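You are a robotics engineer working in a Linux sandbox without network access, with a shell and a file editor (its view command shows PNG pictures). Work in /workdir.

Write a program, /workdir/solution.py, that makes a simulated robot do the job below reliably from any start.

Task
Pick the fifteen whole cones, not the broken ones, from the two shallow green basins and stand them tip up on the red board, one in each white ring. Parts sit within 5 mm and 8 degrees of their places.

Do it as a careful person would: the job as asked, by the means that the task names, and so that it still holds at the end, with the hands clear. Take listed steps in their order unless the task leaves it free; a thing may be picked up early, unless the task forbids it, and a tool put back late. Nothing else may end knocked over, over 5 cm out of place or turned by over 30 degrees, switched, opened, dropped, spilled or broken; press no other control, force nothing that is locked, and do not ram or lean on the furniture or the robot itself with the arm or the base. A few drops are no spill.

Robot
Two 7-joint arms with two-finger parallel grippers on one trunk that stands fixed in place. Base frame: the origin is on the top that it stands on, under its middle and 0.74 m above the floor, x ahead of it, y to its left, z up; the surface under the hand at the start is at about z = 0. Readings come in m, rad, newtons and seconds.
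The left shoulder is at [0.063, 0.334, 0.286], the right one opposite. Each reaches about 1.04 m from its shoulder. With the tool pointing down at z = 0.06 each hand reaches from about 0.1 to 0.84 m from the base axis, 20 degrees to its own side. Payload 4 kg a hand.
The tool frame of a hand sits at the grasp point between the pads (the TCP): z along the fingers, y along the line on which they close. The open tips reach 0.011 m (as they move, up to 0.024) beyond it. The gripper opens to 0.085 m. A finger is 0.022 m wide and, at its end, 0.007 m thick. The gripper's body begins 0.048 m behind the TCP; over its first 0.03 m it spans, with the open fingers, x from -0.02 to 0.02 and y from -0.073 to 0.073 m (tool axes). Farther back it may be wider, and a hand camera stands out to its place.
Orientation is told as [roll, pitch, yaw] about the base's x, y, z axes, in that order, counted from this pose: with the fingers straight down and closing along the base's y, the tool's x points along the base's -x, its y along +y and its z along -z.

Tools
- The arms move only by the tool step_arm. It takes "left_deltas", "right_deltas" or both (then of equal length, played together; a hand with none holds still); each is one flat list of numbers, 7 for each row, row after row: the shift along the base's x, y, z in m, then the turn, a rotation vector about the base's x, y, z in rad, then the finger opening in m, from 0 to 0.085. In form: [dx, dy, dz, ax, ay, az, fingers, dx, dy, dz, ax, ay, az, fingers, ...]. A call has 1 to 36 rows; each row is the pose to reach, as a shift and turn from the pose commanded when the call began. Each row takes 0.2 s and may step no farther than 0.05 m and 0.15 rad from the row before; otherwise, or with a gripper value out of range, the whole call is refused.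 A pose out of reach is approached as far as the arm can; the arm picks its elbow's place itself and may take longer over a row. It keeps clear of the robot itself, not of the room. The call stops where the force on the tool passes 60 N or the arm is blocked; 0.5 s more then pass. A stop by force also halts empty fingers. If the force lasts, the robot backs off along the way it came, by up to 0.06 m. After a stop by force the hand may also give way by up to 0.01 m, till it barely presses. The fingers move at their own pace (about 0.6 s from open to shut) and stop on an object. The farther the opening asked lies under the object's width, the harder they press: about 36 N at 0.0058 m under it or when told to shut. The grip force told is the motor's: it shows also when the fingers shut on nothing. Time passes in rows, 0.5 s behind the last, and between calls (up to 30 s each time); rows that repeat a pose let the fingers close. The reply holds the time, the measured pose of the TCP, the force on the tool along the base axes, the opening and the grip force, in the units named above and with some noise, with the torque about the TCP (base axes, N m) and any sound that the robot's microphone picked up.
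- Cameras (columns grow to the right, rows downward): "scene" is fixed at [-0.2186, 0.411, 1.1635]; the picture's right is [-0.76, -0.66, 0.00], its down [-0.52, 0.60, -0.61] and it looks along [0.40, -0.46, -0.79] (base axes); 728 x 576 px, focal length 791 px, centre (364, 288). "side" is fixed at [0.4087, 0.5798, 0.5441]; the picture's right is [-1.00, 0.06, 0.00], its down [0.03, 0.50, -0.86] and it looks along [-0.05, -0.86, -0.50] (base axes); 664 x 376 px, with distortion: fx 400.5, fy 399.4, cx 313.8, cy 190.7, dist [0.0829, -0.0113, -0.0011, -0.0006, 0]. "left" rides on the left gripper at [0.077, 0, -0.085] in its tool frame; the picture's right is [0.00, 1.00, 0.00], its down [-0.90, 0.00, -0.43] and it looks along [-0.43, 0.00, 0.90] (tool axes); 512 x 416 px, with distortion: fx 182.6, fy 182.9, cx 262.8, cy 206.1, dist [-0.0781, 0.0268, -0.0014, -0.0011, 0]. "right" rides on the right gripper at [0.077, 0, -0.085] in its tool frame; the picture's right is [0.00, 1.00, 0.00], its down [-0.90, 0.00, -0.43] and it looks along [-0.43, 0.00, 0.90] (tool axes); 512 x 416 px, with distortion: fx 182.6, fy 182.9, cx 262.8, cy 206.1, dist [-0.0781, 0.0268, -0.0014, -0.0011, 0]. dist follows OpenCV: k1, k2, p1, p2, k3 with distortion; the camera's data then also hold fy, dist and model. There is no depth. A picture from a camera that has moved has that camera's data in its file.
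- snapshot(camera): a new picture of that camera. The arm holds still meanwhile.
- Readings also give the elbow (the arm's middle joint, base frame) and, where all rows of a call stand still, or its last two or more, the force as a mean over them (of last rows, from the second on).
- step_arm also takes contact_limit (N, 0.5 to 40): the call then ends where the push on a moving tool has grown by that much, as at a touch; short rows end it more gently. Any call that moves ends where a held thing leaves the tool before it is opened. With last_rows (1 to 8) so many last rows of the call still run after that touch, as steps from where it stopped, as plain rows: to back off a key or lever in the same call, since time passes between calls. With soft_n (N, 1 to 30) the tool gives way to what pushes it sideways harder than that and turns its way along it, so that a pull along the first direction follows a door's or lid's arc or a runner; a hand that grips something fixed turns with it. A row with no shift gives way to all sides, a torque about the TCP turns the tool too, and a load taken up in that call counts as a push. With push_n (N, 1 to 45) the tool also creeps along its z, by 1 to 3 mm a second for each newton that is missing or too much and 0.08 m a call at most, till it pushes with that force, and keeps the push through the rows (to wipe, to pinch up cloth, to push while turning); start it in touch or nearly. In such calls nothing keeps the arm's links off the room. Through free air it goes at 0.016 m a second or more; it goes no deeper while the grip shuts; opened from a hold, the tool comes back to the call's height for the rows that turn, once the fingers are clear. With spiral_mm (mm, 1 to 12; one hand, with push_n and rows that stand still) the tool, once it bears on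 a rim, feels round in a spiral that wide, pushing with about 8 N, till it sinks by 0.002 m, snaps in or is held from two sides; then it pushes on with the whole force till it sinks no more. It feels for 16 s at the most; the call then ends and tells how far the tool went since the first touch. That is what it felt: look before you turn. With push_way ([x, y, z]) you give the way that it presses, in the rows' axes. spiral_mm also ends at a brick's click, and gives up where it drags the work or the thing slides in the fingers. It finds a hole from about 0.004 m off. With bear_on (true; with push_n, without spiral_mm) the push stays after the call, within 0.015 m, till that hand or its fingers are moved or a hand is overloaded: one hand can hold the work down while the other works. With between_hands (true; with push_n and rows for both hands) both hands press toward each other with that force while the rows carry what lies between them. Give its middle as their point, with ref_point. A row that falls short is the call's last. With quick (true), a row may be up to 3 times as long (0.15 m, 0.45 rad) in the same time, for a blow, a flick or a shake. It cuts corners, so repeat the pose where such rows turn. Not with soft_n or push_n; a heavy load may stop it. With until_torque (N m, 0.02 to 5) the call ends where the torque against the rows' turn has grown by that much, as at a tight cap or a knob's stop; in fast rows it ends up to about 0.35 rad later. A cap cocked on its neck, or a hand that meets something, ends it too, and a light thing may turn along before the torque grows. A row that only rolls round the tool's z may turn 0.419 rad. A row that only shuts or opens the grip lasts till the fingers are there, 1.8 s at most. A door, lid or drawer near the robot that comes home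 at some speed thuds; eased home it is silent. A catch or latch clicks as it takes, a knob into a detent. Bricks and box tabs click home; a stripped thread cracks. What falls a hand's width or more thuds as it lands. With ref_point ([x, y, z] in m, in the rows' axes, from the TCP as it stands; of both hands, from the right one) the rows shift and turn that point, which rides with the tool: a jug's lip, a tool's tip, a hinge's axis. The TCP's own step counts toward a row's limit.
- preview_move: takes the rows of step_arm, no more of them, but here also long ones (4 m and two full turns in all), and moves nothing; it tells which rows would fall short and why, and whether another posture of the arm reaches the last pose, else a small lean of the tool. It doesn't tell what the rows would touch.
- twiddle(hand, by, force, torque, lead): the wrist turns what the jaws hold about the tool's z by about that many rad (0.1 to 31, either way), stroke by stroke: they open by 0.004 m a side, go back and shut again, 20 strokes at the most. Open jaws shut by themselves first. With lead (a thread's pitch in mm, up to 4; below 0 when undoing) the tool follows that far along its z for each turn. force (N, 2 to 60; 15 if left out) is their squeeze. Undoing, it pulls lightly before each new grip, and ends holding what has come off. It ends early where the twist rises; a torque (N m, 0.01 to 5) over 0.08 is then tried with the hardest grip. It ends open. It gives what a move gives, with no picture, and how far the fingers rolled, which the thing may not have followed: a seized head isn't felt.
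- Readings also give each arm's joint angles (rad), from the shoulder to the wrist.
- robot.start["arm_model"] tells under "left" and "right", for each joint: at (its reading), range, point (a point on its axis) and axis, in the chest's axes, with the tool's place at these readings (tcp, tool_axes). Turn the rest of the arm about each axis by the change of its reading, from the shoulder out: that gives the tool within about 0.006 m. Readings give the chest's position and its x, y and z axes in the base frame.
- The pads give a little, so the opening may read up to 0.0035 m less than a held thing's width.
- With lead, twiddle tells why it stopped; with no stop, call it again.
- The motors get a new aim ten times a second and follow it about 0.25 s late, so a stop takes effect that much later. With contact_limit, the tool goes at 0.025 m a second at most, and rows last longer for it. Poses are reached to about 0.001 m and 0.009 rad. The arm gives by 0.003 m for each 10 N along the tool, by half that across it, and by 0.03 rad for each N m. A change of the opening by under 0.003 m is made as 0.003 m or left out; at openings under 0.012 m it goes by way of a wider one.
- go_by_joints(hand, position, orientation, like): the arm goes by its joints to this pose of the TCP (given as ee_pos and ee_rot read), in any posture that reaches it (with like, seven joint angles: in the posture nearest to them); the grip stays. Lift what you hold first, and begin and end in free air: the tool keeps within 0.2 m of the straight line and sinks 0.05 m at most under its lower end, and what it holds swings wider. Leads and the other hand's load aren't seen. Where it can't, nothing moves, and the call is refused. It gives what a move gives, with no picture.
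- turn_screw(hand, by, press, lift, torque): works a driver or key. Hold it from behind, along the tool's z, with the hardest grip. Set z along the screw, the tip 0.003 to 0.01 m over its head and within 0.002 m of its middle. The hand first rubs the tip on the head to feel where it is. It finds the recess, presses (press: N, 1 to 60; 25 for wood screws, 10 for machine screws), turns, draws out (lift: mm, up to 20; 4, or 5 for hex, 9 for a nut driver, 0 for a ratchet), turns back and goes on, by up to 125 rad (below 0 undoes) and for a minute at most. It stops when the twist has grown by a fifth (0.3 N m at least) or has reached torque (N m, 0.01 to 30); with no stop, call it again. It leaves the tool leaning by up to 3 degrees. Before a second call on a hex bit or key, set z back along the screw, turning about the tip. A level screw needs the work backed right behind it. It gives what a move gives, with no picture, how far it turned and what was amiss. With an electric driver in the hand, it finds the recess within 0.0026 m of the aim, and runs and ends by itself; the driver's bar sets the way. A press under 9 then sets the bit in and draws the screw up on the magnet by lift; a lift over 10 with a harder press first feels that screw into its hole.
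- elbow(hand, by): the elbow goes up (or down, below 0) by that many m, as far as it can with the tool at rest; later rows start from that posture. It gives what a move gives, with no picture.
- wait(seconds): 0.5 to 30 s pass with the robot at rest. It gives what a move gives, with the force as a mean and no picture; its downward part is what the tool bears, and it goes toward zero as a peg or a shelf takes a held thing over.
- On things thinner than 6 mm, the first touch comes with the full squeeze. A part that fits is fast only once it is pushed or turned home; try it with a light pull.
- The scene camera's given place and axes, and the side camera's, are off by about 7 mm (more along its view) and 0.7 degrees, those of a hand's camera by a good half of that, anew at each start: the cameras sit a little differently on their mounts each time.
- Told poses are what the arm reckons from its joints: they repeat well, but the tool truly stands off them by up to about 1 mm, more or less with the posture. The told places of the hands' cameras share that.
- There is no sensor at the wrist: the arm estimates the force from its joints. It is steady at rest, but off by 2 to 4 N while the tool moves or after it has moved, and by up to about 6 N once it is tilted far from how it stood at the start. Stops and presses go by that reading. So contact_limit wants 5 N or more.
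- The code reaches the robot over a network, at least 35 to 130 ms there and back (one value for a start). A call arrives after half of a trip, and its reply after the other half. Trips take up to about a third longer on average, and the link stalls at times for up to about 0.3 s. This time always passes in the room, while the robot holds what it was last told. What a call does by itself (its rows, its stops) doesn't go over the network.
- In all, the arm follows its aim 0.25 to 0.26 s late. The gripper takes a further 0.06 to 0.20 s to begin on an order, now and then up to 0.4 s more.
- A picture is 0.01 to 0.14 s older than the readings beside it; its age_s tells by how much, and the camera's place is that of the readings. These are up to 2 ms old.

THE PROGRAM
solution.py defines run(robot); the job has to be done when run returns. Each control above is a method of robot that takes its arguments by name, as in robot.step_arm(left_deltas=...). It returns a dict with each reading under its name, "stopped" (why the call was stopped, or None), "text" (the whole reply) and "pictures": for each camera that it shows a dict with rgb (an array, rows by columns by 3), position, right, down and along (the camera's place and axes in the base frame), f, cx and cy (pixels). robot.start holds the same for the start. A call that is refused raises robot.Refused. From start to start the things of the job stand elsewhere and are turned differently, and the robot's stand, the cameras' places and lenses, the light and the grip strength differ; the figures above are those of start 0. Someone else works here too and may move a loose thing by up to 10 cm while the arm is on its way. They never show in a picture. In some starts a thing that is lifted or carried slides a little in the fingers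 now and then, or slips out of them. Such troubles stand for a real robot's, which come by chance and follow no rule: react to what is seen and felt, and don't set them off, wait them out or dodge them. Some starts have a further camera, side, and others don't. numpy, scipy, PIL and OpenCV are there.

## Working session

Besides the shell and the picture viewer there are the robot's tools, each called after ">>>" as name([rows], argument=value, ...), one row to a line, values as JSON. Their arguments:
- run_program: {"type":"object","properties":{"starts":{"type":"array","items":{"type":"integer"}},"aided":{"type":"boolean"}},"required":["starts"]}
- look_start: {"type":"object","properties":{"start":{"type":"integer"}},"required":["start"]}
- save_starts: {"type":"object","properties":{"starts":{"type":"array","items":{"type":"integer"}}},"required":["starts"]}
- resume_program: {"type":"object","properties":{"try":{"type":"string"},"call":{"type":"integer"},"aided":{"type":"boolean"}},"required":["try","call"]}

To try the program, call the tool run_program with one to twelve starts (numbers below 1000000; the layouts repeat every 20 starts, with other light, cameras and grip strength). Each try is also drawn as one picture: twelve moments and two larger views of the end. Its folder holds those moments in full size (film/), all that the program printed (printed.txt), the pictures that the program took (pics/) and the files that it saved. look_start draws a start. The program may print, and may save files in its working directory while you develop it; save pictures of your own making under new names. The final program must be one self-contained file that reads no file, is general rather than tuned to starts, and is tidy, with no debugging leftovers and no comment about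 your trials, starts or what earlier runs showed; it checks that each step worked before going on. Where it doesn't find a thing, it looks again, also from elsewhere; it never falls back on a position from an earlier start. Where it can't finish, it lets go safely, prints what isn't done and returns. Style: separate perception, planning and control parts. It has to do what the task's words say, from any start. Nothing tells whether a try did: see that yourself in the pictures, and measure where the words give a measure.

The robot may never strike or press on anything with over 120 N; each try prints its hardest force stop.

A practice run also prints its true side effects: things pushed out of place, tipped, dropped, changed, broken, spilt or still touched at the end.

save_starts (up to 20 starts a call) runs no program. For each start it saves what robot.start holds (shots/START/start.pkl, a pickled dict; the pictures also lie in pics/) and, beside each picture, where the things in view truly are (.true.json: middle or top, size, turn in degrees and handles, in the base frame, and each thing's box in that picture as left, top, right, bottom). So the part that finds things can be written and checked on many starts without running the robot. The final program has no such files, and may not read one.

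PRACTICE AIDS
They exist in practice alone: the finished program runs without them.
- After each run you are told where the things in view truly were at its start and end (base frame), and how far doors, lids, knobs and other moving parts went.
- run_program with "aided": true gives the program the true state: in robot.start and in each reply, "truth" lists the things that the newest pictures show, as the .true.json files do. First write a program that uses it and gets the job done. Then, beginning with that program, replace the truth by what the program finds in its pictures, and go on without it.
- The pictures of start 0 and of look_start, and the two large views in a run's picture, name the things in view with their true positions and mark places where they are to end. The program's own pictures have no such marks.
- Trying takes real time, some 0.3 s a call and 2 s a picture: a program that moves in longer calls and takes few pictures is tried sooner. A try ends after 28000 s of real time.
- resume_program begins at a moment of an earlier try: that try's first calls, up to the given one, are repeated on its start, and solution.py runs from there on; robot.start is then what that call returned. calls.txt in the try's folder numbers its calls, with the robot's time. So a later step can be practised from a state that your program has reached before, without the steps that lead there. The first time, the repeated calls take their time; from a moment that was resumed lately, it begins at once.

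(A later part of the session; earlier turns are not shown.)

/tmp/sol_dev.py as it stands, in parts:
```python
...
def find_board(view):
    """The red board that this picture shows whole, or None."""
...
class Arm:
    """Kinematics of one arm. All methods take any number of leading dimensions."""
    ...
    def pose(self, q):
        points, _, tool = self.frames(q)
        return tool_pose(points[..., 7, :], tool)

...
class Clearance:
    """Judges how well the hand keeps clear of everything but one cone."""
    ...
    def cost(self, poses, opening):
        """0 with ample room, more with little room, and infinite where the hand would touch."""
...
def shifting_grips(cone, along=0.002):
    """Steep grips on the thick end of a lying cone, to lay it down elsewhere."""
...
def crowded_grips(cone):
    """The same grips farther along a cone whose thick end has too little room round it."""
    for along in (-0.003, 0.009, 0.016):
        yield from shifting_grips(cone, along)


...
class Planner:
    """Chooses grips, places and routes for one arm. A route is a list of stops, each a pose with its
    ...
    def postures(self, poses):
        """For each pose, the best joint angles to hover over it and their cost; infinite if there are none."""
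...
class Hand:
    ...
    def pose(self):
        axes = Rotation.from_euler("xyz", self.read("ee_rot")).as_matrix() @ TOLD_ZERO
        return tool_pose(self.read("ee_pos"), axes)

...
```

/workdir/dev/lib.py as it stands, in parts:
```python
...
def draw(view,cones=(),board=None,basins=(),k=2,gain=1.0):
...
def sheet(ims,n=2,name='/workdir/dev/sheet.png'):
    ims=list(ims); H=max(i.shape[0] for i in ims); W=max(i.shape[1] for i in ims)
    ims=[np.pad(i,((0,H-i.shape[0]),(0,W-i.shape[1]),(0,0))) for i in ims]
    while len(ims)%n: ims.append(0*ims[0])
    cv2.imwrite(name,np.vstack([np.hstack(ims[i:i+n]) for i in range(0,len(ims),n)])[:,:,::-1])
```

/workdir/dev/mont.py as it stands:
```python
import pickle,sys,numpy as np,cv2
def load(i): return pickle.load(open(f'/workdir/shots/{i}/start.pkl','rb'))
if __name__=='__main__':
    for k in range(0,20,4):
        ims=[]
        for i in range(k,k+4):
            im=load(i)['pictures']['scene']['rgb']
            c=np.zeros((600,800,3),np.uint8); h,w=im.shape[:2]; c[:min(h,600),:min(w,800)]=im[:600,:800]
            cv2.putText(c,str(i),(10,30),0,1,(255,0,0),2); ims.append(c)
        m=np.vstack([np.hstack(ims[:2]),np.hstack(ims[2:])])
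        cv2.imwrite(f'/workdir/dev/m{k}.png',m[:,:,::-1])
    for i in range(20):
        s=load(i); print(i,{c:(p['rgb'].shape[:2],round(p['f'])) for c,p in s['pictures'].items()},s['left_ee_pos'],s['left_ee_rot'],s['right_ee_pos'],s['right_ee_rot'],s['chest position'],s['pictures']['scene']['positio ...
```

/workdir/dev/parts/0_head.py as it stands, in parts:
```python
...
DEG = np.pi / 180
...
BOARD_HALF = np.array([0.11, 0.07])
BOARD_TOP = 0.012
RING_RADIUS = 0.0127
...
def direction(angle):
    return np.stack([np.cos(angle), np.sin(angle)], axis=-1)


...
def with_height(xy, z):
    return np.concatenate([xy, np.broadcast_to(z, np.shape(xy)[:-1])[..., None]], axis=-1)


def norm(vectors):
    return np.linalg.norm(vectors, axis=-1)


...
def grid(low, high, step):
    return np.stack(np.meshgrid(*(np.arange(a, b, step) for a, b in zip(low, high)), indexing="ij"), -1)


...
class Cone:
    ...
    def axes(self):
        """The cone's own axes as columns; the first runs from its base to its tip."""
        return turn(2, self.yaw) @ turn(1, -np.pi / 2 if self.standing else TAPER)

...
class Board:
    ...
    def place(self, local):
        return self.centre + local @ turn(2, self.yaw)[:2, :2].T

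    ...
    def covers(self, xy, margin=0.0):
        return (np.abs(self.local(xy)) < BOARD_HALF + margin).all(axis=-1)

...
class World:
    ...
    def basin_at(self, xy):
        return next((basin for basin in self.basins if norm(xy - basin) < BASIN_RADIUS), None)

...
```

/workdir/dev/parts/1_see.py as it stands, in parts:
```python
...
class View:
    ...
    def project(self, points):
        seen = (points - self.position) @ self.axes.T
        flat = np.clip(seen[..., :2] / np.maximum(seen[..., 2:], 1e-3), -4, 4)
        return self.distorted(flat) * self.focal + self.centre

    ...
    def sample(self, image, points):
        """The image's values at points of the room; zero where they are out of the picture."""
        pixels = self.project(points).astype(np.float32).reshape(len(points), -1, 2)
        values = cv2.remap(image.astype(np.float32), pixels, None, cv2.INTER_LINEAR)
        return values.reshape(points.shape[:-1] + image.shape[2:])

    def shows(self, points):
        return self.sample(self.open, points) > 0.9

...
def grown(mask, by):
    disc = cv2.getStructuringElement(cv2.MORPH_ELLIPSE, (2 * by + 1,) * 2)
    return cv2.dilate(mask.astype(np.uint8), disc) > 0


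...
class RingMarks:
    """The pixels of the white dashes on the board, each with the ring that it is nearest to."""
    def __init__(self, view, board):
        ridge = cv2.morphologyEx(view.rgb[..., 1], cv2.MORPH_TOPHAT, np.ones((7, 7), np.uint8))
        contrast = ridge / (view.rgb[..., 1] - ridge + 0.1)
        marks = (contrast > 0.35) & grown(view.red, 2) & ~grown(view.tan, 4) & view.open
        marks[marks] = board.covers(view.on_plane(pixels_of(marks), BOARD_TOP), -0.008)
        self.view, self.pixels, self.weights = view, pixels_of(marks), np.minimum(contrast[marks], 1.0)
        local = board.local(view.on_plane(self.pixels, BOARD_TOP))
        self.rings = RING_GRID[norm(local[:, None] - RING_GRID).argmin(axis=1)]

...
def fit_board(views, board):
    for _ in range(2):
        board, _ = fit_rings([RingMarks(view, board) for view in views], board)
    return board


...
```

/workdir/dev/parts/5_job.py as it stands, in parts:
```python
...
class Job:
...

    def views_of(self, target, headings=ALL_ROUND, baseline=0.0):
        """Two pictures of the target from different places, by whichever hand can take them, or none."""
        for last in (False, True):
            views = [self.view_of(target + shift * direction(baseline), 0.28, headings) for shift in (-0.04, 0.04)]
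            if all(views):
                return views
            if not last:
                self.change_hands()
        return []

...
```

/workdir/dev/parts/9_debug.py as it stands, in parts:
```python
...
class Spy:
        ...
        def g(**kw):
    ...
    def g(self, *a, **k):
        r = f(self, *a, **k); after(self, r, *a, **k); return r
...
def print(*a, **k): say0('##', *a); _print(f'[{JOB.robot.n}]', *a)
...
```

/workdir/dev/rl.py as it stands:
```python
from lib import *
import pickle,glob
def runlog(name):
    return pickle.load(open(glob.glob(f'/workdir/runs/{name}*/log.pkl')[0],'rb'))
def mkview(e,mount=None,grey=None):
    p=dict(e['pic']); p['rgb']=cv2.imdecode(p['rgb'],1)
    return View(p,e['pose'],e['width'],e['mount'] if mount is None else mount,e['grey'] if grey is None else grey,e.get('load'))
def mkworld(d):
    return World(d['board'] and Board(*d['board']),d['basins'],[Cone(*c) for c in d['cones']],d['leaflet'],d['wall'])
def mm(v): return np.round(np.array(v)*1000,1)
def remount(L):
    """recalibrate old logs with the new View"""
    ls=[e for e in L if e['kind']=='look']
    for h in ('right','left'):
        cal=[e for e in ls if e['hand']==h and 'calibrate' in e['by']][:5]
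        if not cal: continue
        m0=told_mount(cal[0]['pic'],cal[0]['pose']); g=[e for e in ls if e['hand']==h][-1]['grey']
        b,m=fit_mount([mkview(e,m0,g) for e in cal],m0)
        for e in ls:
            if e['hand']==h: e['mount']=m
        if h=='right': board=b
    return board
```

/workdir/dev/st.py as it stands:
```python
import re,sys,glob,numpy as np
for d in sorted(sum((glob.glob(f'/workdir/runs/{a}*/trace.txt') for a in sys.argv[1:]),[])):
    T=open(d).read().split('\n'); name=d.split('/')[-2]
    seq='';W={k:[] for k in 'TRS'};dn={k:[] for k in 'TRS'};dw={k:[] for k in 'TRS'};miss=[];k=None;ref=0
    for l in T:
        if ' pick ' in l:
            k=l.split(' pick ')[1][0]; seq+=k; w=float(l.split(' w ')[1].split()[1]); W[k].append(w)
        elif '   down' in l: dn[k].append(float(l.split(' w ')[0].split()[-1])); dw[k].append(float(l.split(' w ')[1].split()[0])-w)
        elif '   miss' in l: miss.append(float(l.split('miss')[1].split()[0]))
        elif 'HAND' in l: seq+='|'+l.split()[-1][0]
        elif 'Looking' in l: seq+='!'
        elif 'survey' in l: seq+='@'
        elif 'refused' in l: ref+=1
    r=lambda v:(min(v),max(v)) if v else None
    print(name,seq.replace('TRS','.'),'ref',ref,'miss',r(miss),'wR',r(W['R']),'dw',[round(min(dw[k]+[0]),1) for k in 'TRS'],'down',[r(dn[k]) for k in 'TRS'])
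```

```bash
cd /workdir; python3 dev/st.py 014 | cut -c1-330; grep -B3 -A3 "Looking" runs/014_start34/trace.txt | cut -c1-200; echo; tail -8 runs/014_start38/trace.txt | cut -c1-170
```

```text
014_start31 |r@........T.......!!!!!!!!!!!! ref 0 miss (0.2, 1.6) wR (14.7, 15.7) dw [-0.3, -0.5, -1.3] down [(-0.5, 0.7), (-0.5, 1.7), (-0.7, 4.1)]
014_start32 |r@.............TR|lS|r@|l|r@|l@|r ref 0 miss (0.5, 1.9) wR (14.3, 15.6) dw [-0.5, -0.8, -0.3] down [(-1.5, 0.8), (-0.3, 2.2), (-0.4, 1.5)]
014_start33 |r@..............TR|lS@ ref 0 miss (0.1, 1.6) wR (14.4, 15.6) dw [0.0, -0.3, 0.0] down [(-0.6, 0.9), (-1.0, 2.5), (-0.8, 0.2)]
014_start34 |r@.......TRTRTRT!@TRT.TT.T.|lSSSS@|rR|lS@ ref 3 miss (0.5, 1.5) wR (14.4, 15.2) dw [0.0, 0.0, 0.0] down [(-1.3, 0.4), (-0.2, 3.5), (-0.7, 1.3)]
014_start35 |r@......TRTRTRTRTRTR|lSSSTTTTTTTTTTTTTTTTTTTTTTTTTTTTTTTTTTTTTTTTTTTTTTTTTTTTTTTTTTTTTTTTTTTTTTTTTTTTTTTTTTTTTTTTTTTTTTTTT|r@@|l|r@ ref 9 miss (0.3, 1.4) wR (14.4, 15.6) dw [0.0, 0.0, 0.0] down [(-1.2, 1.0), (-0.2, 1.5), (-0.9, 0.6)]
014_start36 |r@..............TR|lS|r@ ref 4 miss (0.2, 2.1) wR (14.9, 15.7) dw [0.0, 0.0, -0.2] down [(-0.6, 0.4), (-0.2, 2.4), (-0.4, 0.8)]
014_start37 |r@.......TRTRTRTRT....|lSSSS@ ref 2 miss (0.2, 1.2) wR (14.7, 15.7) dw [0.0, -0.7, 0.0] down [(-0.7, 0.6), (-0.2, 1.6), (-1.0, 0.4)]
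014_start38 |r@......TR.TRTRTRTRTR.STR.|lSSSS|r@|l|r@|l@|r ref 33 miss (0.2, 2.1) wR (14.9, 15.5) dw [0.0, -0.3, 0.0] down [(-0.4, 0.3), (-1.0, 2.2), (-0.7, 0.8)]
014_start39 |r@......!@S.........@ ref 0 miss (0.6, 2.1) wR (14.5, 15.8) dw [-0.6, -0.7, 0.0] down [(-1.4, 1.5), (-0.5, 3.7), (-0.5, 1.0)]
014_start42 |r@...............@ ref 0 miss (0.3, 1.3) wR (14.7, 15.7) dw [0.0, -1.1, -1.1] down [(-1.0, 0.7), (-0.1, 3.1), (-0.7, 3.2)]
014_start43 |r@............T..|lT.@ ref 4 miss (0.6, 1.9) wR (14.8, 16.0) dw [-0.4, -0.4, 0.0] down [(-0.9, 0.9), (-1.0, 1.9), (-0.8, 0.4)]
014_start44 |r@.....T!@..T...T.....@ ref 0 miss (0.4, 2.1) wR (14.7, 15.6) dw [-0.5, -0.9, -1.4] down [(-0.8, 0.7), (-0.5, 2.6), (-1.3, 4.3)]
[356 851s]    down [ 424.9 -179.5] [-75.   0.  41.] 0.4 w 15.2 5.8 [-0.1  0.4  2.7]
[364 873s] r pick T [334.5  79.6] [126.  -0.  15.] w 19.0 19.2 5.9 err [ 0.5 -1.4 -0.9] w tilt 99
[369 889s]    down [ 159. -561.] [-0. -0. 15.] -0.3 w 19.2 20.8 [-0.6  0.9  0.4]
## Looking again: the fingers closed to 0.0141 m, not on a cone of 0.0152 m.
[391 933s] survey [ 294.9 -260.2] 89.6 [[321.2, -569.4], [314.0, 56.4]] 0.503 whole 14 broken 4 standing 10 [1.8, 0.9, 87.6, 1.3, 1.5, 1.1, 87.7, 1.1, 1.7, 88.4]
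[435 1004s] r pick T [277.8 127.1] [102.   0. -15.] w 19.0 19.2 5.9 err [ 0.8  0.1 -0.9] w tilt 99
[439 1025s]    down [ 170.5 -143.8] [-60.  -0. -15.] -0.3 w 19.2 5.7 [-0.5  1.   3.5]

[614 1441s] HAND left
[627 1466s] HAND right
[631 1470s] survey [ 294.3 -260.3] 90.0 [[264.2, 60.7], [361.1, -584.9]] 0.483 whole 15 broken 3 standing 15 [1.0, 1.1, 1.7, 1.7, 2.3, 1.1, 1.5, 1.8, 1.4, 0.6, 1.8, 1.0, 
[632 1477s] HAND left
[645 1499s] survey [ 294.8 -260.4] 90.1 [[264.4, 60.7], [360.6, -584.4]] 0.484 whole 15 broken 3 standing 15 [1.2, 1.2, 2.2, 1.8, 1.3, 1.7, 1.2, 1.3, 1.4, 1.8, 0.7, 0.9, 
[647 1509s] HAND right
## Not done: 1 of the 15 rings still lack a well-seated cone.
## real 1009 cpu 78 robot 1509.6 moves 46
```

```bash
cd /workdir; for s in 31 32 33 34 35 36 37 38 39 42 43 44; do echo -n "$s: "; grep " pick " runs/014_start$s/trace.txt | sed 's/.* w //' | awk '{printf "%d ", $3}'; echo; done; cd dev; cat > t1.py <<'E'
from rl import *
L=runlog('014_start34')
for e in L:
    if 'reply' in e and 362<=e['n']<=380:
        r=e['reply']; kw=e['kw']; d=kw.get('right_deltas')
        print(e['n'],e['kind'][:4],r['t'],d and (len(d)//7,round(d[6],4)),r['right_grip_width'],r['right_finger_force'],r['right_ee_pos'],(r['stopped'] or '')[:40])
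import collections
for s in (34,35,36,37,38,43):
    L=runlog(f'014_start{s}')
    print(s,collections.Counter((e['n'],e['kw']['hand'],e['text'][:110]) for e in L if e['kind']=='refused').most_common(3))
E
python3 t1.py
```

```text
31: 0 0 0 0 0 0 0 0 0 0 0 0 0 0 0 0 0 0 0 0 0 0 0 0 0 0 0 0 0 0 0 0 0 0 0 0 0 0 0 0 0 0 0 0 0 0 
32: 0 0 0 0 0 0 0 0 0 0 0 0 0 0 0 0 0 0 0 0 0 0 0 0 0 0 0 0 0 0 0 0 0 0 0 0 0 0 0 0 0 0 
33: 0 0 0 0 0 0 0 0 0 0 0 0 0 0 0 0 0 0 0 0 0 0 0 0 0 0 0 0 0 0 0 0 0 0 0 0 0 0 0 0 0 0 0 0 0 
34: 0 0 0 0 0 0 0 0 0 0 0 0 0 0 0 0 0 0 0 0 0 0 0 0 0 0 0 0 0 0 0 0 0 0 0 0 0 0 0 0 0 0 0 0 0 0 0 0 0 
35: 0 0 0 0 0 0 0 0 0 0 0 0 0 0 0 0 0 0 0 0 0 0 0 0 0 0 0 0 0 0 0 0 0 0 0 0 0 0 0 0 0 0 0 0 0 0 0 0 0 0 0 0 0 0 0 0 0 0 0 0 0 0 0 0 0 0 0 0 0 0 0 0 0 0 0 0 0 0 0 0 0 0 0 0 0 0 0 0 0 0 0 0 0 0 0 0 0 0 0 0 0 0 0 0 0 0 0 0 0 0 0 0 0 0 0 0 0 0 0 0 0 0 0 0 0 0 0 0 0 0 
36: 0 0 0 0 0 0 0 0 0 0 0 0 0 0 0 0 0 0 0 0 0 0 0 0 0 0 0 0 0 0 0 0 0 0 0 0 0 0 0 0 0 0 0 0 0 
37: 0 0 0 0 0 0 0 0 0 0 0 0 0 0 0 0 0 0 0 0 0 0 0 0 0 0 0 0 0 0 0 0 0 0 0 0 0 0 0 0 0 0 0 0 0 0 
38: 0 0 0 0 0 0 0 0 0 0 0 0 0 0 0 0 0 0 0 0 0 0 0 0 0 0 0 0 0 0 0 0 0 0 0 0 0 0 0 0 0 0 0 0 0 0 
39: 0 0 0 0 0 0 0 0 0 0 0 0 0 0 0 0 0 0 0 0 0 0 0 0 0 0 0 0 0 0 0 0 0 0 0 0 0 0 0 0 0 0 0 0 0 0 
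42: 0 0 0 0 0 0 0 0 0 0 0 0 0 0 0 0 0 0 0 0 0 0 0 0 0 0 0 0 0 0 0 0 0 0 0 0 0 0 0 0 0 0 0 0 0 
43: 0 0 0 0 0 0 0 0 0 0 0 0 0 0 0 0 0 0 0 0 0 0 0 0 0 0 0 0 0 0 0 0 0 0 0 0 0 0 0 0 0 0 0 0 0 0 0 
44: 0 0 0 0 0 0 0 0 0 0 0 0 0 0 0 0 0 0 0 0 0 0 0 0 0 0 0 0 0 0 0 0 0 0 0 0 0 0 0 0 0 0 0 0 0 0 0 0 
363 step 867.1 (9, 0.032) 0.0326 0.1 [0.323, 0.096, 0.0323] 
364 step 872.7 (1, 0.0155) 0.0192 5.9 [0.3228, 0.0962, 0.0321] 
365 step 874.3 (5, 0.0155) 0.0192 6.4 [0.3229, 0.0955, 0.1102] 
366 step 875.1 (1, 0.0157) 0.0192 6.1 [0.323, 0.0957, 0.1101] 
367 go_b 879.7 None 0.0192 6.6 [0.4437, -0.3956, 0.2783] 
368 go_b 883.7 None 0.0192 5.8 [0.1586, -0.5609, 0.11] 
369 step 889.2 (15, 0.0157) 0.0192 20.8 [0.1594, -0.5607, 0.0277] stopped in row 15 (right hand): the forc
370 step 890.5 (1, 0.03) 0.03 0.1 [0.1594, -0.5607, 0.0277] 
371 step 892.1 (5, 0.03) 0.03 0.1 [0.1597, -0.5605, 0.1104] 
373 go_b 900.0 None 0.03 0.0 [0.1266, -0.5612, 0.1103] 
374 step 901.3 (1, 0.032) 0.0329 0.1 [0.1267, -0.5613, 0.11] 
376 step 905.7 (10, 0.032) 0.0329 0.1 [0.1268, -0.5607, 0.0241] 
377 step 911.3 (1, 0.0117) 0.0141 3.2 [0.127, -0.5606, 0.0241] 
378 step 912.5 (1, 0.032) 0.0314 0.0 [0.127, -0.5606, 0.0241] 
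379 step 914.1 (5, 0.032) 0.0314 0.0 [0.1269, -0.5592, 0.1101] 
380 go_b 918.6 None 0.0314 0.0 [0.2763, -0.3216, 0.1955] 
34 [((483, 'right', 'it found no way there; nothing moved'), 1), ((548, 'right', 'it found no way there; nothing moved'), 1), ((594, 'right', 'it found no way there; nothing moved'), 1)]
35 [((1565, 'right', 'it found no way there; nothing moved'), 2), ((1566, 'right', 'it found no way there; nothing moved'), 2), ((1567, 'right', 'it found no way there; nothing moved'), 2)]
36 [((454, 'right', 'it found no way there; nothing moved'), 2), ((491, 'right', 'it found no way there; nothing moved'), 2)]
37 [((398, 'right', 'it found no way there; nothing moved'), 1), ((433, 'right', 'it found no way there; nothing moved'), 1)]
38 [((263, 'right', 'it found no way there; nothing moved'), 24), ((348, 'right', 'it found no way there; nothing moved'), 4), ((287, 'right', 'it found no way there; nothing moved'), 1)]
43 [((46, 'right', 'it found no way there; nothing moved'), 1), ((420, 'right', 'it found no way there; nothing moved'), 1), ((511, 'right', 'it found no way there; nothing moved'), 1)]
```

```bash
cd /workdir; for s in 31 34 35 39 43; do echo -n "$s: "; grep " pick " runs/014_start$s/trace.txt | head -50 | sed -E 's/.*pick (.).*\] w ([0-9.]+) ([0-9.]+) ([0-9.]+).*/\1\4/' | tr '\n' ' '; echo; done; cd dev; cat > t1.py <<'E'
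from rl import *
import collections
for s in (34,31,33):
    L=runlog(f'014_start{s}'); prev=None; out=[]
    for e in L:
        if 'reply' in e:
            r=e['reply']; d=e['kw'].get('right_deltas')
            if d and len(d)==7 and d[6]<.0165 and prev['right_finger_force']<1: out.append((round(r['t']-prev['t'],1),round(1e3*(r['right_grip_width']-d[6]),1),r['right_finger_force']))
            prev=r
    print(s,out[:14],out[-8:])
L=runlog('014_start34'); print([e['reply']['text'] for e in L if e['n']==377 and 'reply' in e][0][:700])
E
python3 t1.py
```

```text
31: T18.0 R18.9 S19.2 T19.4 R19.2 S19.4 T18.7 R19.3 S19.6 T18.0 R18.4 S19.5 T18.3 R18.4 S19.2 T18.7 R18.7 S19.4 T18.6 R18.3 S19.1 T18.3 R18.3 S19.2 T18.4 T18.4 R17.7 S19.1 T18.0 R17.2 S19.3 T18.1 R17.7 S19.2 T18.2 R17.1 S19.0 T18.0 R17.1 S19.0 T18.2 R19.4 S19.3 T18.1 R19.1 S20.4 
34: T20.6 R5.7 S20.8 T20.5 R4.7 S21.0 T6.3 R20.7 S21.0 T20.7 R5.5 S20.7 T6.5 R20.9 S21.1 T5.6 R20.8 S20.9 T20.4 R5.4 S20.5 T20.7 R20.8 T21.2 R5.8 T5.4 R5.8 T5.9 T5.9 R20.9 T21.0 T20.7 R20.5 S4.9 T20.7 T4.9 T6.0 R6.1 S20.8 T20.9 T20.6 R20.8 S5.5 S5.4 S20.5 S5.4 S5.7 R4.7 S21.3 
35: T17.7 R17.2 S18.0 T18.0 R16.5 S18.9 T18.4 R16.3 S18.1 T18.7 R17.1 S17.8 T17.1 R17.5 S18.9 T17.6 R16.5 S17.3 T18.1 R17.0 T18.4 R17.6 T18.5 R15.7 T18.1 R18.3 T18.2 R15.8 T18.0 R17.8 S18.0 S18.4 S17.6 T18.7 T17.7 T18.4 T18.3 T17.8 T18.4 T18.2 T18.1 T18.5 T17.6 T18.1 T18.0 T17.9 T18.4 T17.8 T18.3 T18.3 
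39: T19.3 R16.9 S19.0 T18.4 R17.0 S19.5 T18.8 R18.2 S20.2 T17.5 R18.5 S19.8 T18.7 R16.7 S19.6 T18.8 R18.6 S18.7 S17.5 T18.5 R17.9 S19.8 T18.2 R17.9 S17.4 T17.6 R17.5 S19.9 T19.3 R16.8 S19.4 T18.7 R16.3 S19.6 T19.4 R15.9 S18.4 T18.8 R18.1 S20.1 T19.1 R17.6 S19.2 T18.4 R17.1 S19.7 
43: T5.9 R21.5 S21.4 T21.6 R4.7 S21.3 T21.5 R6.6 S22.1 T5.6 R21.5 S5.6 T5.7 R21.9 S21.9 T21.9 R4.6 S22.0 T21.5 R5.9 S22.2 T21.8 R5.8 S22.1 T22.0 R22.0 S21.8 T6.6 R21.2 S22.0 T5.6 R5.1 S21.5 T6.3 R6.6 S6.2 T5.4 T6.2 R5.0 S6.2 T21.6 R5.9 S21.6 T5.9 T6.4 R6.3 S5.4 
34 [(1.6, 4.1, 20.6), (1.0, 3.5, 5.7), (1.8, 3.8, 20.8), (1.8, 4.1, 20.5), (5.6, 3.5, 4.7), (1.6, 3.8, 21.0), (5.6, 3.7, 6.3), (1.6, 3.5, 20.7), (1.8, 3.5, 21.0), (1.6, 3.7, 20.7), (5.6, 3.5, 5.5), (1.9, 3.8, 20.7), (5.7, 3.7, 6.5), (1.6, 3.5, 20.9)] [(1.0, 3.7, 6.0), (5.6, 3.1, 6.1), (1.9, 3.3, 20.8), (1.8, 4.1, 20.9), (1.5, 4.5, 20.6), (1.6, 3.5, 20.8), (5.6, 3.4, 5.5), (5.6, 2.7, 4.7)]
31 [(1.1, 4.0, 18.0), (1.1, 3.5, 18.9), (1.0, 3.2, 19.2), (1.4, 3.7, 19.4), (1.3, 3.5, 19.2), (1.0, 3.2, 19.4), (1.1, 3.7, 18.7), (1.1, 3.5, 19.3), (1.1, 3.2, 19.6), (1.0, 3.7, 18.0), (1.3, 4.0, 18.4), (1.4, 3.5, 19.5), (1.1, 4.5, 18.3), (1.3, 4.0, 18.4)] [(1.4, 3.5, 17.1), (1.1, 3.2, 19.0), (0.9, 3.7, 18.2), (0.9, 3.5, 19.4), (1.2, 3.2, 19.3), (1.0, 4.0, 18.1), (1.1, 4.0, 19.1), (1.3, 3.2, 20.4)]
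33 [(0.9, 4.5, 18.0), (0.9, 3.9, 17.2), (1.2, 3.6, 15.0), (1.4, 4.1, 18.0), (1.3, 3.5, 18.0), (1.4, 4.0, 19.2), (0.9, 3.7, 17.5), (1.3, 3.5, 19.2), (1.0, 3.6, 19.1), (1.1, 3.7, 17.4), (1.3, 3.2, 18.2), (1.2, 3.6, 19.0), (1.2, 4.1, 16.8), (1.4, 3.5, 19.4)] [(1.0, 3.7, 18.0), (1.3, 3.5, 18.2), (0.9, 3.6, 16.2), (0.9, 3.7, 17.7), (1.3, 3.2, 17.6), (0.9, 3.6, 15.0), (1.0, 3.7, 17.7), (1.4, 3.5, 18.0)]
t: 911.3
left_ee_pos: [0.2438, 0.5138, 0.3996]
left_ee_rot: [-0.004, -0.003, 1.575]
left_wrist_force: [2.7, 0.5, 1.2]
left_mean force: [2.66, 0.5, 1.21]
left_moment: [0.16, 0.31, -0.05]
left_grip_width: 0.0851
left_finger_force: 0.0
left_joint angles: [-0.756, -0.134, 0.03, 1.684, 0.003, 1.587, 2.353]
left_elbow: [0.0149, 0.296, 0.7028]
right_ee_pos: [0.127, -0.5606, 0.0241]
right_ee_rot: [0.002, 1.014, -3.14]
right_wrist_force: [0.7, 1.4, -0.7]
right_mean force: [0.95, 1.43, -0.73]
right_moment: [-0.26, 0.14, -0.33]
right_grip_width: 0.0141
right_finger_force: 3.2
right_joint angles: [-2.812, 1.26, -0.714, 2.274, -0.082, 0.485, 2.354]
right_elbow: [-0.32, -0.452, 0.4181]
right joints allow 
```

```bash
cd /workdir/dev; cat > t1.py <<'E'
from rl import *
from mont import load
np.set_printoptions(linewidth=200,suppress=True)
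for s in (34,35,36,37,38,43):
    L=runlog(f'014_start{s}'); arm=Arm('right',load(s%20)); prev=None; seen={}
    for e in L:
        if 'reply' in e: prev=e['reply']
        if e['kind']=='refused':
            seen[e['n']]=seen.get(e['n'],0)+1
            if seen[e['n']]>(2 if e['n']==263 else 1): continue
            q0=np.array(prev['right_joint angles']); q1=np.array(e['kw']['like']); P=arm.pose(np.linspace(q0,q1,30))
            line=np.linspace(P[0,:3],P[-1,:3],30)
            print(s,e['n'],q0.round(1),q1.round(1),mm(P[0,:3]).round(),mm(P[-1,:3]).round(),'dev',mm(norm(P[:,:3]-line).max()).round(),'dip',mm(line[:,2].min()-P[:,2].min()).round())
print(arm.low.round(2),arm.high.round(2),arm.shoulder,arm.upper,arm.fore,arm.hand)
E
python3 t1.py
```

```text
34 483 [ 0.7  1.   0.9  2.4 -1.   1.6 -2.7] [ 0.9  0.7 -0.   1.8 -0.3  1.3 -0.2] [ 166. -127.  111.] [156. -70. 110.] dev 57.0 dip 1.0
34 548 [ 1.1  1.   0.9  2.5 -0.   0.7 -2.2] [ 1.1  0.7  0.5  2.2  0.4  1.  -0.8] [ 166. -432.  110.] [ 279. -342.  128.] dev 13.0 dip 0.0
34 594 [ 0.5  1.   0.9  2.5 -1.1  1.5 -2.7] [ 0.9  0.7 -0.   1.8 -0.3  1.3 -0.2] [ 185. -127.  110.] [156. -70. 110.] dev 66.0 dip 1.0
35 354 [-0.9  1.  -0.8  2.5 -2.2  0.4 -2.6] [-0.3  0.6 -0.   2.1 -0.9  0.9 -0.5] [ 437. -188.  110.] [ 421. -218.  110.] dev 40.0 dip 9.0
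35 1564 [ 0.7  0.1  0.1  2.2 -0.   0.9  2.5] [ 0.5 -0.3  0.6  2.5  0.2  1.   2.6] [ 286. -155.  195.] [ 204. -393.  197.] dev 46.0 dip 0.0
35 1565 [ 0.6 -0.2  0.4  2.3  0.1  1.   2.6] [ 0.5 -0.3  0.6  2.5  0.2  1.   2.6] [ 254. -306.  217.] [ 204. -393.  197.] dev 9.0 dip 0.0
35 1566 [ 0.5 -0.4  0.5  2.4  0.2  1.   2.6] [ 0.5 -0.3  0.6  2.5  0.2  1.   2.6] [ 210. -355.  212.] [ 204. -393.  197.] dev 1.0 dip 0.0
35 1567 [ 0.5 -0.3  0.6  2.1  0.2  1.3  2.6] [ 0.5 -0.3  0.6  2.5  0.2  1.   2.6] [ 264. -404.  296.] [ 204. -393.  197.] dev 6.0 dip 0.0
35 1568 [ 0.5 -0.4  0.6  2.3  0.2  1.2  2.6] [ 0.5 -0.3  0.6  2.5  0.2  1.   2.6] [ 212. -398.  246.] [ 204. -393.  197.] dev 2.0 dip 0.0
36 454 [ 0.4  0.1  0.7  2.4 -0.4  0.9 -1.3] [ 0.7  0.6  1.4  2.4 -0.9  0.8 -1.8] [ 234. -282.  161.] [ 320. -401.  103.] dev 23.0 dip 0.0
36 491 [ 0.2  0.1  0.7  2.4 -0.4  1.  -1.1] [ 0.9  0.6  1.4  2.4 -0.9  0.8 -1.7] [ 244. -316.  162.] [ 320. -357.  103.] dev 19.0 dip 0.0
37 398 [ 0.3  1.   0.9  2.5 -1.   1.5 -2.6] [ 1.   0.7 -0.   1.8 -0.1  1.3 -0.1] [ 184. -168.  111.] [172. -86. 110.] dev 73.0 dip 1.0
37 433 [ 0.5  1.   0.9  2.5 -1.1  1.5 -2.7] [ 1.   0.7 -0.   1.8 -0.1  1.3 -0.1] [ 185. -128.  110.] [172. -85. 110.] dev 82.0 dip 0.0
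38 263 [-0.7  1.  -0.9  2.3 -2.   0.3 -2.8] [ 0.   0.6 -0.   2.  -0.9  0.9 -0.6] [418. -92. 111.] [ 405. -118.  110.] dev 39.0 dip 16.0
38 263 [-0.7  1.  -0.9  2.3 -2.   0.3 -2.8] [-0.3  0.8 -0.4  2.2 -1.5  0.7 -1.7] [418. -92. 111.] [431. -75. 126.] dev 13.0 dip 2.0
38 287 [-0.6  1.  -0.8  2.4 -2.3  0.4 -2.6] [ 0.   0.6 -0.   2.  -0.9  0.9 -0.6] [417. -91. 110.] [ 405. -118.  110.] dev 45.0 dip 4.0
38 348 [-0.6  1.  -0.9  2.4 -2.2  0.4 -2.7] [ 0.   0.6 -0.   2.  -0.9  0.9 -0.6] [417. -92. 110.] [ 405. -118.  110.] dev 42.0 dip 8.0
38 397 [-2.7  1.  -0.9  2.2 -0.2  0.8  2.3] [-1.7  0.6 -0.   2.  -0.5  1.1 -0.3] [ 152. -563.  110.] [ 167. -574.  110.] dev 36.0 dip 24.0
38 446 [ 0.6  1.   0.9  2.4 -1.   1.6 -2.7] [ 1.   0.7 -0.   1.9  0.   1.3  0. ] [ 166. -130.  110.] [ 188. -124.  110.] dev 92.0 dip 0.0
38 495 [-2.7  1.  -0.9  2.2 -0.1  0.8  2.3] [-1.7  0.6 -0.   2.  -0.5  1.1 -0.3] [ 151. -562.  111.] [ 167. -574.  110.] dev 35.0 dip 24.0
38 519 [ 0.7  1.   0.9  2.4 -1.   1.6 -2.7] [ 1.   0.7 -0.   1.9  0.   1.3  0. ] [ 168. -128.  110.] [ 188. -123.  110.] dev 91.0 dip 0.0
43 46 [ 0.9  1.   0.9  2.1  0.4  0.6 -2.2] [ 0.2  0.6 -0.   2.   0.9  0.9  0.6] [ 442. -460.  109.] [ 440. -450.  110.] dev 43.0 dip 32.0
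43 420 [-1.2  1.1 -0.8  2.4 -0.2  0.6  2.4] [-0.6  0.6 -0.4  2.3 -0.6  0.8  0.8] [ 222. -220.  110.] [ 254. -215.  117.] dev 18.0 dip 6.0
43 511 [-1.2  1.  -0.9  2.4 -0.1  0.6  2.3] [-0.6  0.6 -0.4  2.3 -0.6  0.8  0.8] [ 224. -219.  110.] [ 250. -206.  127.] dev 18.0 dip 1.0
43 550 [-1.2  1.  -0.9  2.4 -0.1  0.6  2.3] [-0.6  0.6 -0.4  2.3 -0.6  0.8  0.8] [ 222. -221.  110.] [ 248. -208.  126.] dev 18.0 dip 2.0
[-2.9  -2.05 -2.9   0.3  -2.9   0.3  -2.9 ] [2.9  2.05 2.9  2.49 2.9  1.98 2.9 ] [ 0.060032 -0.329976  0.2857  ] 0.420764441367048 0.3142725832583557 0.30950005137989334
```

```bash
cd /workdir/dev; cat > t1.py <<'E'
from rl import *
L=runlog('014_start32')
ls=[e for e in L if e['kind']=='look']
c=[]
for e in ls:
    v=mkview(e); p=v.project(np.array([0,0,.06]))
    if 40<p[0]<470 and 30<p[1]<200 and (np.array([0,0,.06])-v.position)@v.axes[2]>0: c.append((norm(v.position[:2]),e['n'],v))
c.sort(key=lambda t:t[0]); print([(round(a,2),n,mm(v.position).round().tolist()) for a,n,v in c[:40:4]])
ims=[]
for a,n,v in (c[0],c[4],c[12],c[20]):
    im=draw(v,k=2,gain=1.6); circ=direction(np.arange(60)*6*DEG)
    for r,z,col in((.06,0,(255,0,0)),(.1,0,(255,255,0)),(.06,.06,(0,255,255)),(.06,.12,(0,255,0))):
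        cv2.polylines(im,[(v.project(with_height(r*circ,z))*2).astype(np.int32)],True,col,1,cv2.LINE_AA)
    x,y=(v.project(np.array([0,0,.05]))*2).astype(int); ims.append(im[max(y-220,0):y+200,max(x-260,0):x+260])
sheet(ims)
E
python3 t1.py
```

```text
[(np.float64(0.43), 291, [404.0, -147.0, 229.0]), (np.float64(0.64), 362, [463.0, -435.0, 229.0])]Traceback (most recent call last):
  File "/workdir/dev/t1.py", line 10, in <module>
    for a,n,v in (c[0],c[4],c[12],c[20]):
                            ~^^^^
IndexError: list index out of range
```

View /workdir/dev/sheet.png

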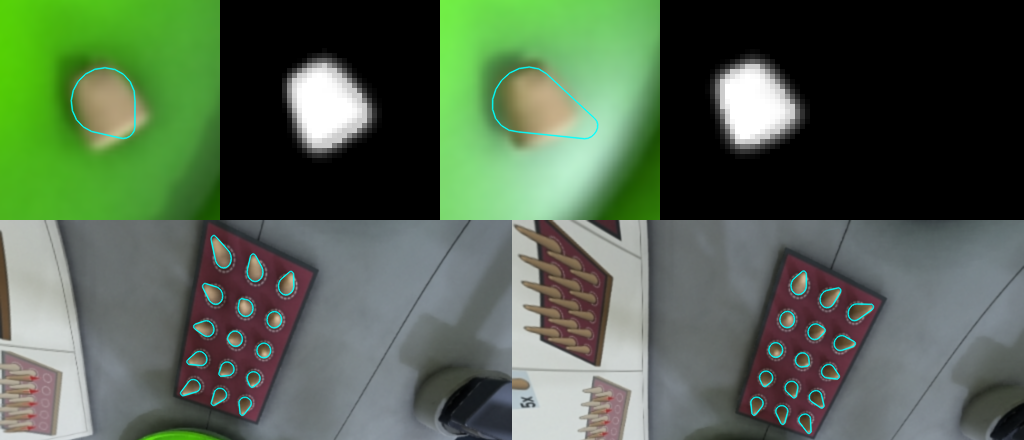

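```bash
cd /workdir/dev; cat > t1.py <<'E'
from rl import *
from mont import load
L=runlog('013_start41')+runlog('014_start39')
ls=[e for e in L if e['kind']=='look']
c=[]
for e in ls:
    if abs(e['pose'][1])>.25: continue
    v=mkview(e); p=v.project(np.array([0,0,.06]))
    if 20<p[0]<490 and 20<p[1]<230 and (np.array([0,0,.06])-v.position)@v.axes[2]>0: c.append((norm(v.position[:2]),e['n'],v))
c.sort(key=lambda t:t[0]); print(len(c),[(n,mm(v.position).round().tolist()) for a,n,v in c[:6]])
ims=[];circ=direction(np.arange(60)*6*DEG)
R=((.06,0,(255,0,0)),(.1,0,(255,255,0)),(.06,.06,(0,255,255)),(.06,.12,(0,255,0)))
for a,n,v in (c[0],c[2],c[len(c)//2]):
    im=draw(v,k=2,gain=1.6)
    for r,z,col in R: cv2.polylines(im,[(v.project(with_height(r*circ,z))*2).astype(np.int32)],True,col,1,cv2.LINE_AA)
    x,y=(v.project(np.array([0,0,.05]))*2).astype(int); ims.append(im[max(y-200,0):y+180,max(x-240,0):x+240])
p=load(0)['pictures']['scene']; A=np.array([p[k] for k in('right','down','along')])
def pr(X): s=(X-p['position'])@A.T; return s[...,:2]/s[...,2:]*p['f']+(p['cx'],p['cy'])
im=cv2.resize(p['rgb'],None,fx=2,fy=2)
for r,z,col in R: cv2.polylines(im,[(pr(with_height(r*circ,z))*2).astype(np.int32)],True,col,1,cv2.LINE_AA)
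x,y=(pr(np.array([0,0,.08]))*2).astype(int); ims.append(im[y-220:y+160,x-240:x+240])
sheet(ims)
E
python3 t1.py
```

```text
5 [(482, [220.0, 33.0, 221.0]), (258, [262.0, 19.0, 221.0]), (20, [308.0, 28.0, 281.0]), (594, [310.0, 27.0, 282.0]), (582, [311.0, -53.0, 281.0])]
```

View /workdir/dev/sheet.png

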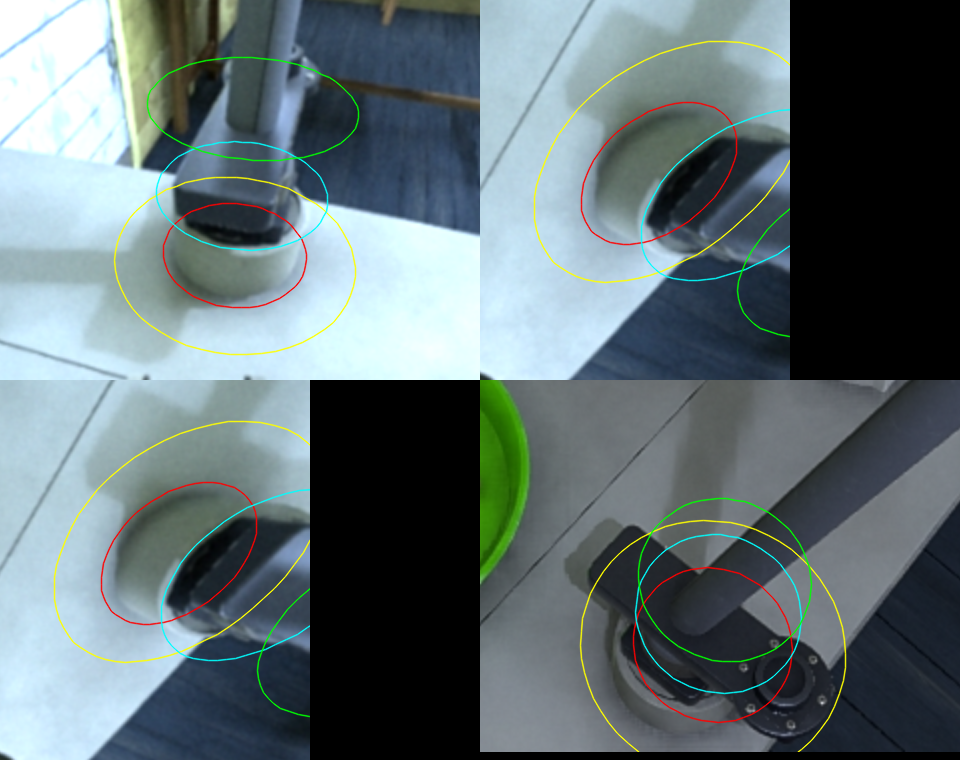

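```bash
cd /workdir/dev; cat >> t1.py <<'E'
v=c[0][2]; x0,y0=(v.project(np.array([0,0,.05]))*2).astype(int); xs,ys=(pr(np.array([0,0,.08]))*2).astype(int)
for a,b in(((176,190),(590,572)),((282,196),(632,527))):
  for a,b in ((a,b),):
    pa=(np.array(a)+(max(x0-240,0),max(y0-200,0)))/2; pb=(np.array(b)-(480,380)+(xs-240,ys-220))/2
    f=least_squares(lambda X:np.r_[v.project(X)-pa,pr(X)-pb],[.08,0,.1]); print(mm(f.x),f.fun.round(1))
for a,b in(((282,196),(590,572)),((176,190),(632,527))):
    pa=(np.array(a)+(max(x0-240,0),max(y0-200,0)))/2; pb=(np.array(b)-(480,380)+(xs-240,ys-220))/2
    f=least_squares(lambda X:np.r_[v.project(X)-pa,pr(X)-pb],[.08,0,.1]); print(mm(f.x),f.fun.round(1))
L=runlog('014_start32'); e=[e for e in L if e['kind']=='world'][-1]; W=mkworld(e['world']); s=load(12)
cone=[c for c in W.cones if c.whole and not c.standing][0]; print(mm(cone.spot),cone.yaw/DEG,mm(W.basins),mm(norm(cone.spot-W.basin_at(cone.spot))))
for h,o in(('right','left'),('left','right')):
    P=Planner(Arm(h,s),e['q'][h],W,np.zeros((1,3))+9)
    G=[g for g in list(shifting_grips(cone))+list(crowded_grips(cone)) if g]; poses=np.array([g.pose for g in G]); C=Clearance(W,cone)
    cl=np.concatenate([C.cost(poses[i:i+1],G[i].opening) for i in range(len(G))]); q,aw=P.postures(poses)
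    print(h,len(G),np.isfinite(cl).sum(),np.isfinite(aw).sum(),np.isfinite(cl+aw).sum())
E
python3 t1.py
```

```text
5 [(482, [220.0, 33.0, 221.0]), (258, [262.0, 19.0, 221.0]), (20, [308.0, 28.0, 281.0]), (594, [310.0, 27.0, 282.0]), (582, [311.0, -53.0, 281.0])]
[ 78.4   0.7 101.4] [ 20.5  11.2  23.2 -25.1]
[ 75.   25.1 117.4] [-4.8 -3.  -6.6  5.8]
[ 73.   37.1 110.3] [ 7.   4.6 10.  -7.6]
[ 78.1 -12.3 106.9] [  8.    3.9   8.2 -10.4]
[155.5 -34.2] 53.480472114779694 [[ 292.  -597.8]
 [ 242.5    8.7]] 97.1
right 364 0 200 0
left 364 0 230 0
```

```bash
cd /workdir/dev; cat > t1.py <<'E'
from rl import *
def stats(view,board):
    misses = RingMarks(view, board).misses(board)
    xy = board.place(grid(-BOARD_HALF - 0.03, BOARD_HALF + 0.03, 0.003))
    points = with_height(xy, BOARD_TOP)
    red = view.sample(view.red, points) > 0.5
    bare = view.shows(points) & (view.sample(grown(view.tan, 4), points) < 0.5)
    plain = board.covers(xy, -0.012) & (np.abs(norm(xy[..., None, :] - board.rings) - RING_RADIUS) > 0.005).all(axis=-1)
    astray = (red & ~board.covers(xy, 0.005)) | (~red & plain)
    return len(misses),round(float(np.mean(np.abs(misses) < 0.0035)),2),int(np.sum(astray & bare)),int(np.sum(red & bare))
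for s in (31,32,33,34,36,37,39,42,43,44):
    L=runlog(f'014_start{s}'); ls=[e for e in L if e['kind']=='look' and 'views_of' in e['by'] and e['n']>500]
    es=[e for e in ls if norm(e['pose'][:2]-e['world']['board'][0])<.12][-2:]
    print(s,[stats(mkview(e),mkworld(e['world']).board) for e in es])
    if s==31: keep=es+[e for e in L if e['kind']=='look' and e['n']>588][:1]
ims=[]
for e in keep:
    v=mkview(e); b=mkworld(e['world']).board; x,y=(v.project(with_height(b.centre,0.))*2).astype(int)
    cut=lambda im: im[max(y-170,0):y+170,max(x-170,0):x+170]
    m=np.dstack([v.red*255,v.tan*255,0*v.red]).astype(np.uint8); P=RingMarks(v,b).pixels.astype(int); m[P[:,1],P[:,0]]=(0,128,255)
    ims+=[cut(draw(v,gain=1.3)),cut(cv2.resize(m,None,fx=2,fy=2,interpolation=0))]
sheet(ims[::2]+ims[1::2],3); print(v.grey)
E
python3 t1.py
```

```text
31 []
32 [(272, 1.0, 0, 1818), (264, 1.0, 0, 1789)]
33 [(93, 1.0, 0, 1650), (178, 1.0, 0, 1771)]
34 [(44, 1.0, 0, 1708), (103, 1.0, 0, 1775)]
36 [(293, 1.0, 0, 1821), (350, 1.0, 0, 1832)]
37 [(92, 1.0, 0, 1669), (212, 1.0, 0, 1777)]
39 [(98, 1.0, 0, 1742), (107, 1.0, 0, 1702)]
42 [(131, 1.0, 0, 1689), (124, 1.0, 0, 1704)]
43 [(214, 1.0, 0, 1749), (72, 1.0, 0, 316)]
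44 [(185, 1.0, 0, 1698), (146, 1.0, 0, 1719)]
[100.946045 107.168915 106.26011 ]
```

View /workdir/dev/sheet.png

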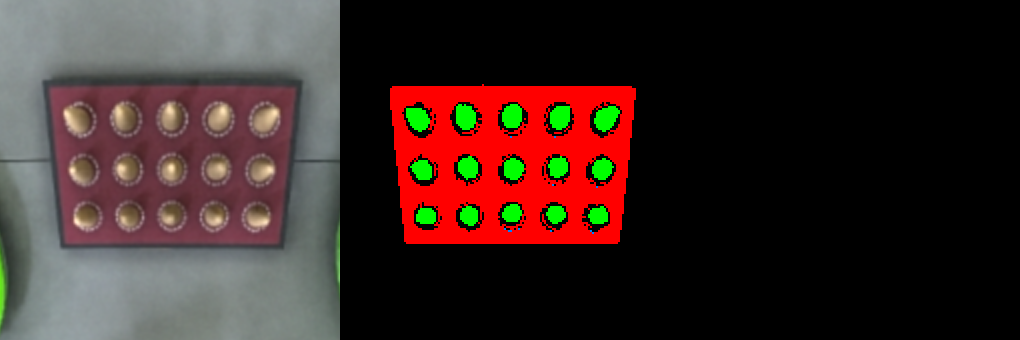

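```bash
cd /workdir/dev; sed -i 's/& ~grown(view.tan, 4) & view.open$/\& ~grown(view.tan, GROW) \& view.open/' parts/1_see.py; grep -c GROW parts/1_see.py; cat > t1.py <<'E'
from rl import *
import sol_dev
for s in (31,32,33,34,37,39,42,43,44):
    L=runlog(f'014_start{s}'); b0=mkworld([e for e in L if e['kind']=='world'][0]['world']).board
    ls=[e for e in L if e['kind']=='look' and e['hand']=='right' and e['n']>470]
    sv=[e for e in ls if 'views_of' in e['by'] and norm(e['pose'][:2]-b0.centre)<.12][-2:]
    hv=[e for e in ls if 'put' in e['by'] and b0.covers(e['pose'][:2])][-4:]
    SV=[mkview(e) for e in sv]; HV=[mkview(e) for e in hv]; out=[]
    for g in (4,3,2,1):
        sol_dev.GROW=g
        a=([len(RingMarks(v,b0).pixels) for v in SV],mm(fit_board(SV,b0).centre-b0.centre).tolist()) if SV else None
        out.append(f"{a} {min([len(RingMarks(v,b0).pixels) for v in HV]+[9999])} {mm(max([norm(fit_board([v],b0).centre-b0.centre) for v in HV]+[0]))}")
    print(s,' | '.join(out))
E
python3 t1.py; grep -B3 -m1 Looking ../runs/014_start31/trace.txt | cut -c1-150
```

```text
1
31 None 123 0.3 | None 241 0.3 | None 285 0.3 | None 303 0.2
32 ([278, 274], [-0.4, -0.6]) 201 1.1 | ([579, 591], [-0.4, -0.5]) 275 1.1 | ([824, 855], [-0.4, -0.5]) 316 1.2 | ([1027, 1114], [-0.4, -0.4]) 344 1.2
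33 None 96 0.5 | None 182 0.6 | None 236 0.8 | None 242 0.6
34 None 1225 0.9 | None 1616 0.9 | None 1849 0.8 | None 2015 0.8
37 None 861 0.3 | None 1308 0.3 | None 1525 0.3 | None 1644 0.3
39 ([98, 107], [0.1, -0.1]) 267 0.5 | ([210, 258], [0.2, -0.1]) 507 0.6 | ([260, 383], [0.1, -0.1]) 619 0.7 | ([288, 446], [-0.1, -0.0]) 668 0.6
42 ([131, 124], [0.3, -0.1]) 76 1.0 | ([363, 383], [0.5, 0.1]) 204 0.8 | ([486, 616], [0.4, 0.0]) 276 0.7 | ([550, 790], [0.2, 0.0]) 311 0.6
43 None 579 0.7 | None 863 0.8 | None 1028 0.8 | None 1149 0.8
44 ([185, 146], [-0.1, -0.4]) 224 0.8 | ([272, 295], [0.1, -0.2]) 249 0.8 | ([318, 413], [-0.2, -0.1]) 258 0.8 | ([357, 518], [-0.5, 0.1]) 264 0.9
[573 1257s]    down [ 426.5 -136.1] [135.  -0.  41.] -0.2 w 15.7 18.9 [-0.7  1.6  6.6]
[581 1270s] r pick S [ 439.6 -148.5] [45.  0.  0.] w 16.3 16.0 20.4 err [-0.4  0.5  0. ] w tilt 0
[585 1279s]    down [ 304.8 -229.4] [90.  0.  0.] -0.2 w 16.0 19.8 [-1.4  1.2  1.5]
## Looking again: the board isn't where it was.
```

```bash
cd /workdir/dev; cat > t1.py <<'E'
from rl import *
import sol_dev
def stats(view,board):
    misses = RingMarks(view, board).misses(board)
    xy = board.place(grid(-BOARD_HALF - 0.03, BOARD_HALF + 0.03, 0.003))
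    points = with_height(xy, BOARD_TOP)
    red = view.sample(view.red, points) > 0.5
    bare = view.shows(points) & (view.sample(grown(view.tan, 4), points) < 0.5)
    plain = board.covers(xy, -0.012) & (np.abs(norm(xy[..., None, :] - board.rings) - RING_RADIUS) > 0.005).all(axis=-1)
    astray = (red & ~board.covers(xy, 0.005)) | (~red & plain)
    return len(misses),round(float(np.mean(np.abs(misses) < 0.0035)),2),int(np.sum(astray & bare)),int(np.sum(red & bare))
L=runlog('014_start31')
for e in [e for e in L if e['kind']=='look' and 583<e['n']<592]:
    v=mkview(e); b=mkworld(e['world']).board
    for sol_dev.GROW in (4,2): print(e['n'],e['by'][-2:],stats(v,b),mm(fit_board([v],b).centre-b.centre),find_board(v))
    if e['n']==588: sheet([draw(v,board=b,k=2,gain=1.2)[:620]],1)
worst=[]
for s in range(31,40):
    for e in runlog(f'014_start{s}'):
        if e['kind']=='look' and 'put' in e['by'] and e['n']<700 and (b:=mkworld(e['world']).board).covers(e['pose'][:2]): worst.append(stats(mkview(e),b))
w=np.array(worst); print(len(w),w.min(0),(w[:,2]/w[:,3]).max())
E
python3 t1.py
```

```text
584 ['g', 'put'] (165, 1.0, 1, 487) [0.  0.3] None
584 ['g', 'put'] (285, 1.0, 1, 487) [0.1 0.1] None
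588 ['put', 'recheck'] (123, 0.59, 24, 702) [ 0.1 -0.1] None
588 ['put', 'recheck'] (392, 0.87, 24, 702) [ 0.1 -0.2] Board(centre=array([ 0.34476884, -0.30953527]), yaw=np.float64(1.5671853064379455))
590 ['search', 'view_of'] (11, 1.0, 0, 1659) [-0.3 -0.8] None
590 ['search', 'view_of'] (256, 1.0, 0, 1659) [ 0.6 -0.5] Board(centre=array([ 0.34535522, -0.30985882]), yaw=np.float64(1.5697390721752498))
252 [190.     0.87   0.   234.  ] 0.03418803418803419
```

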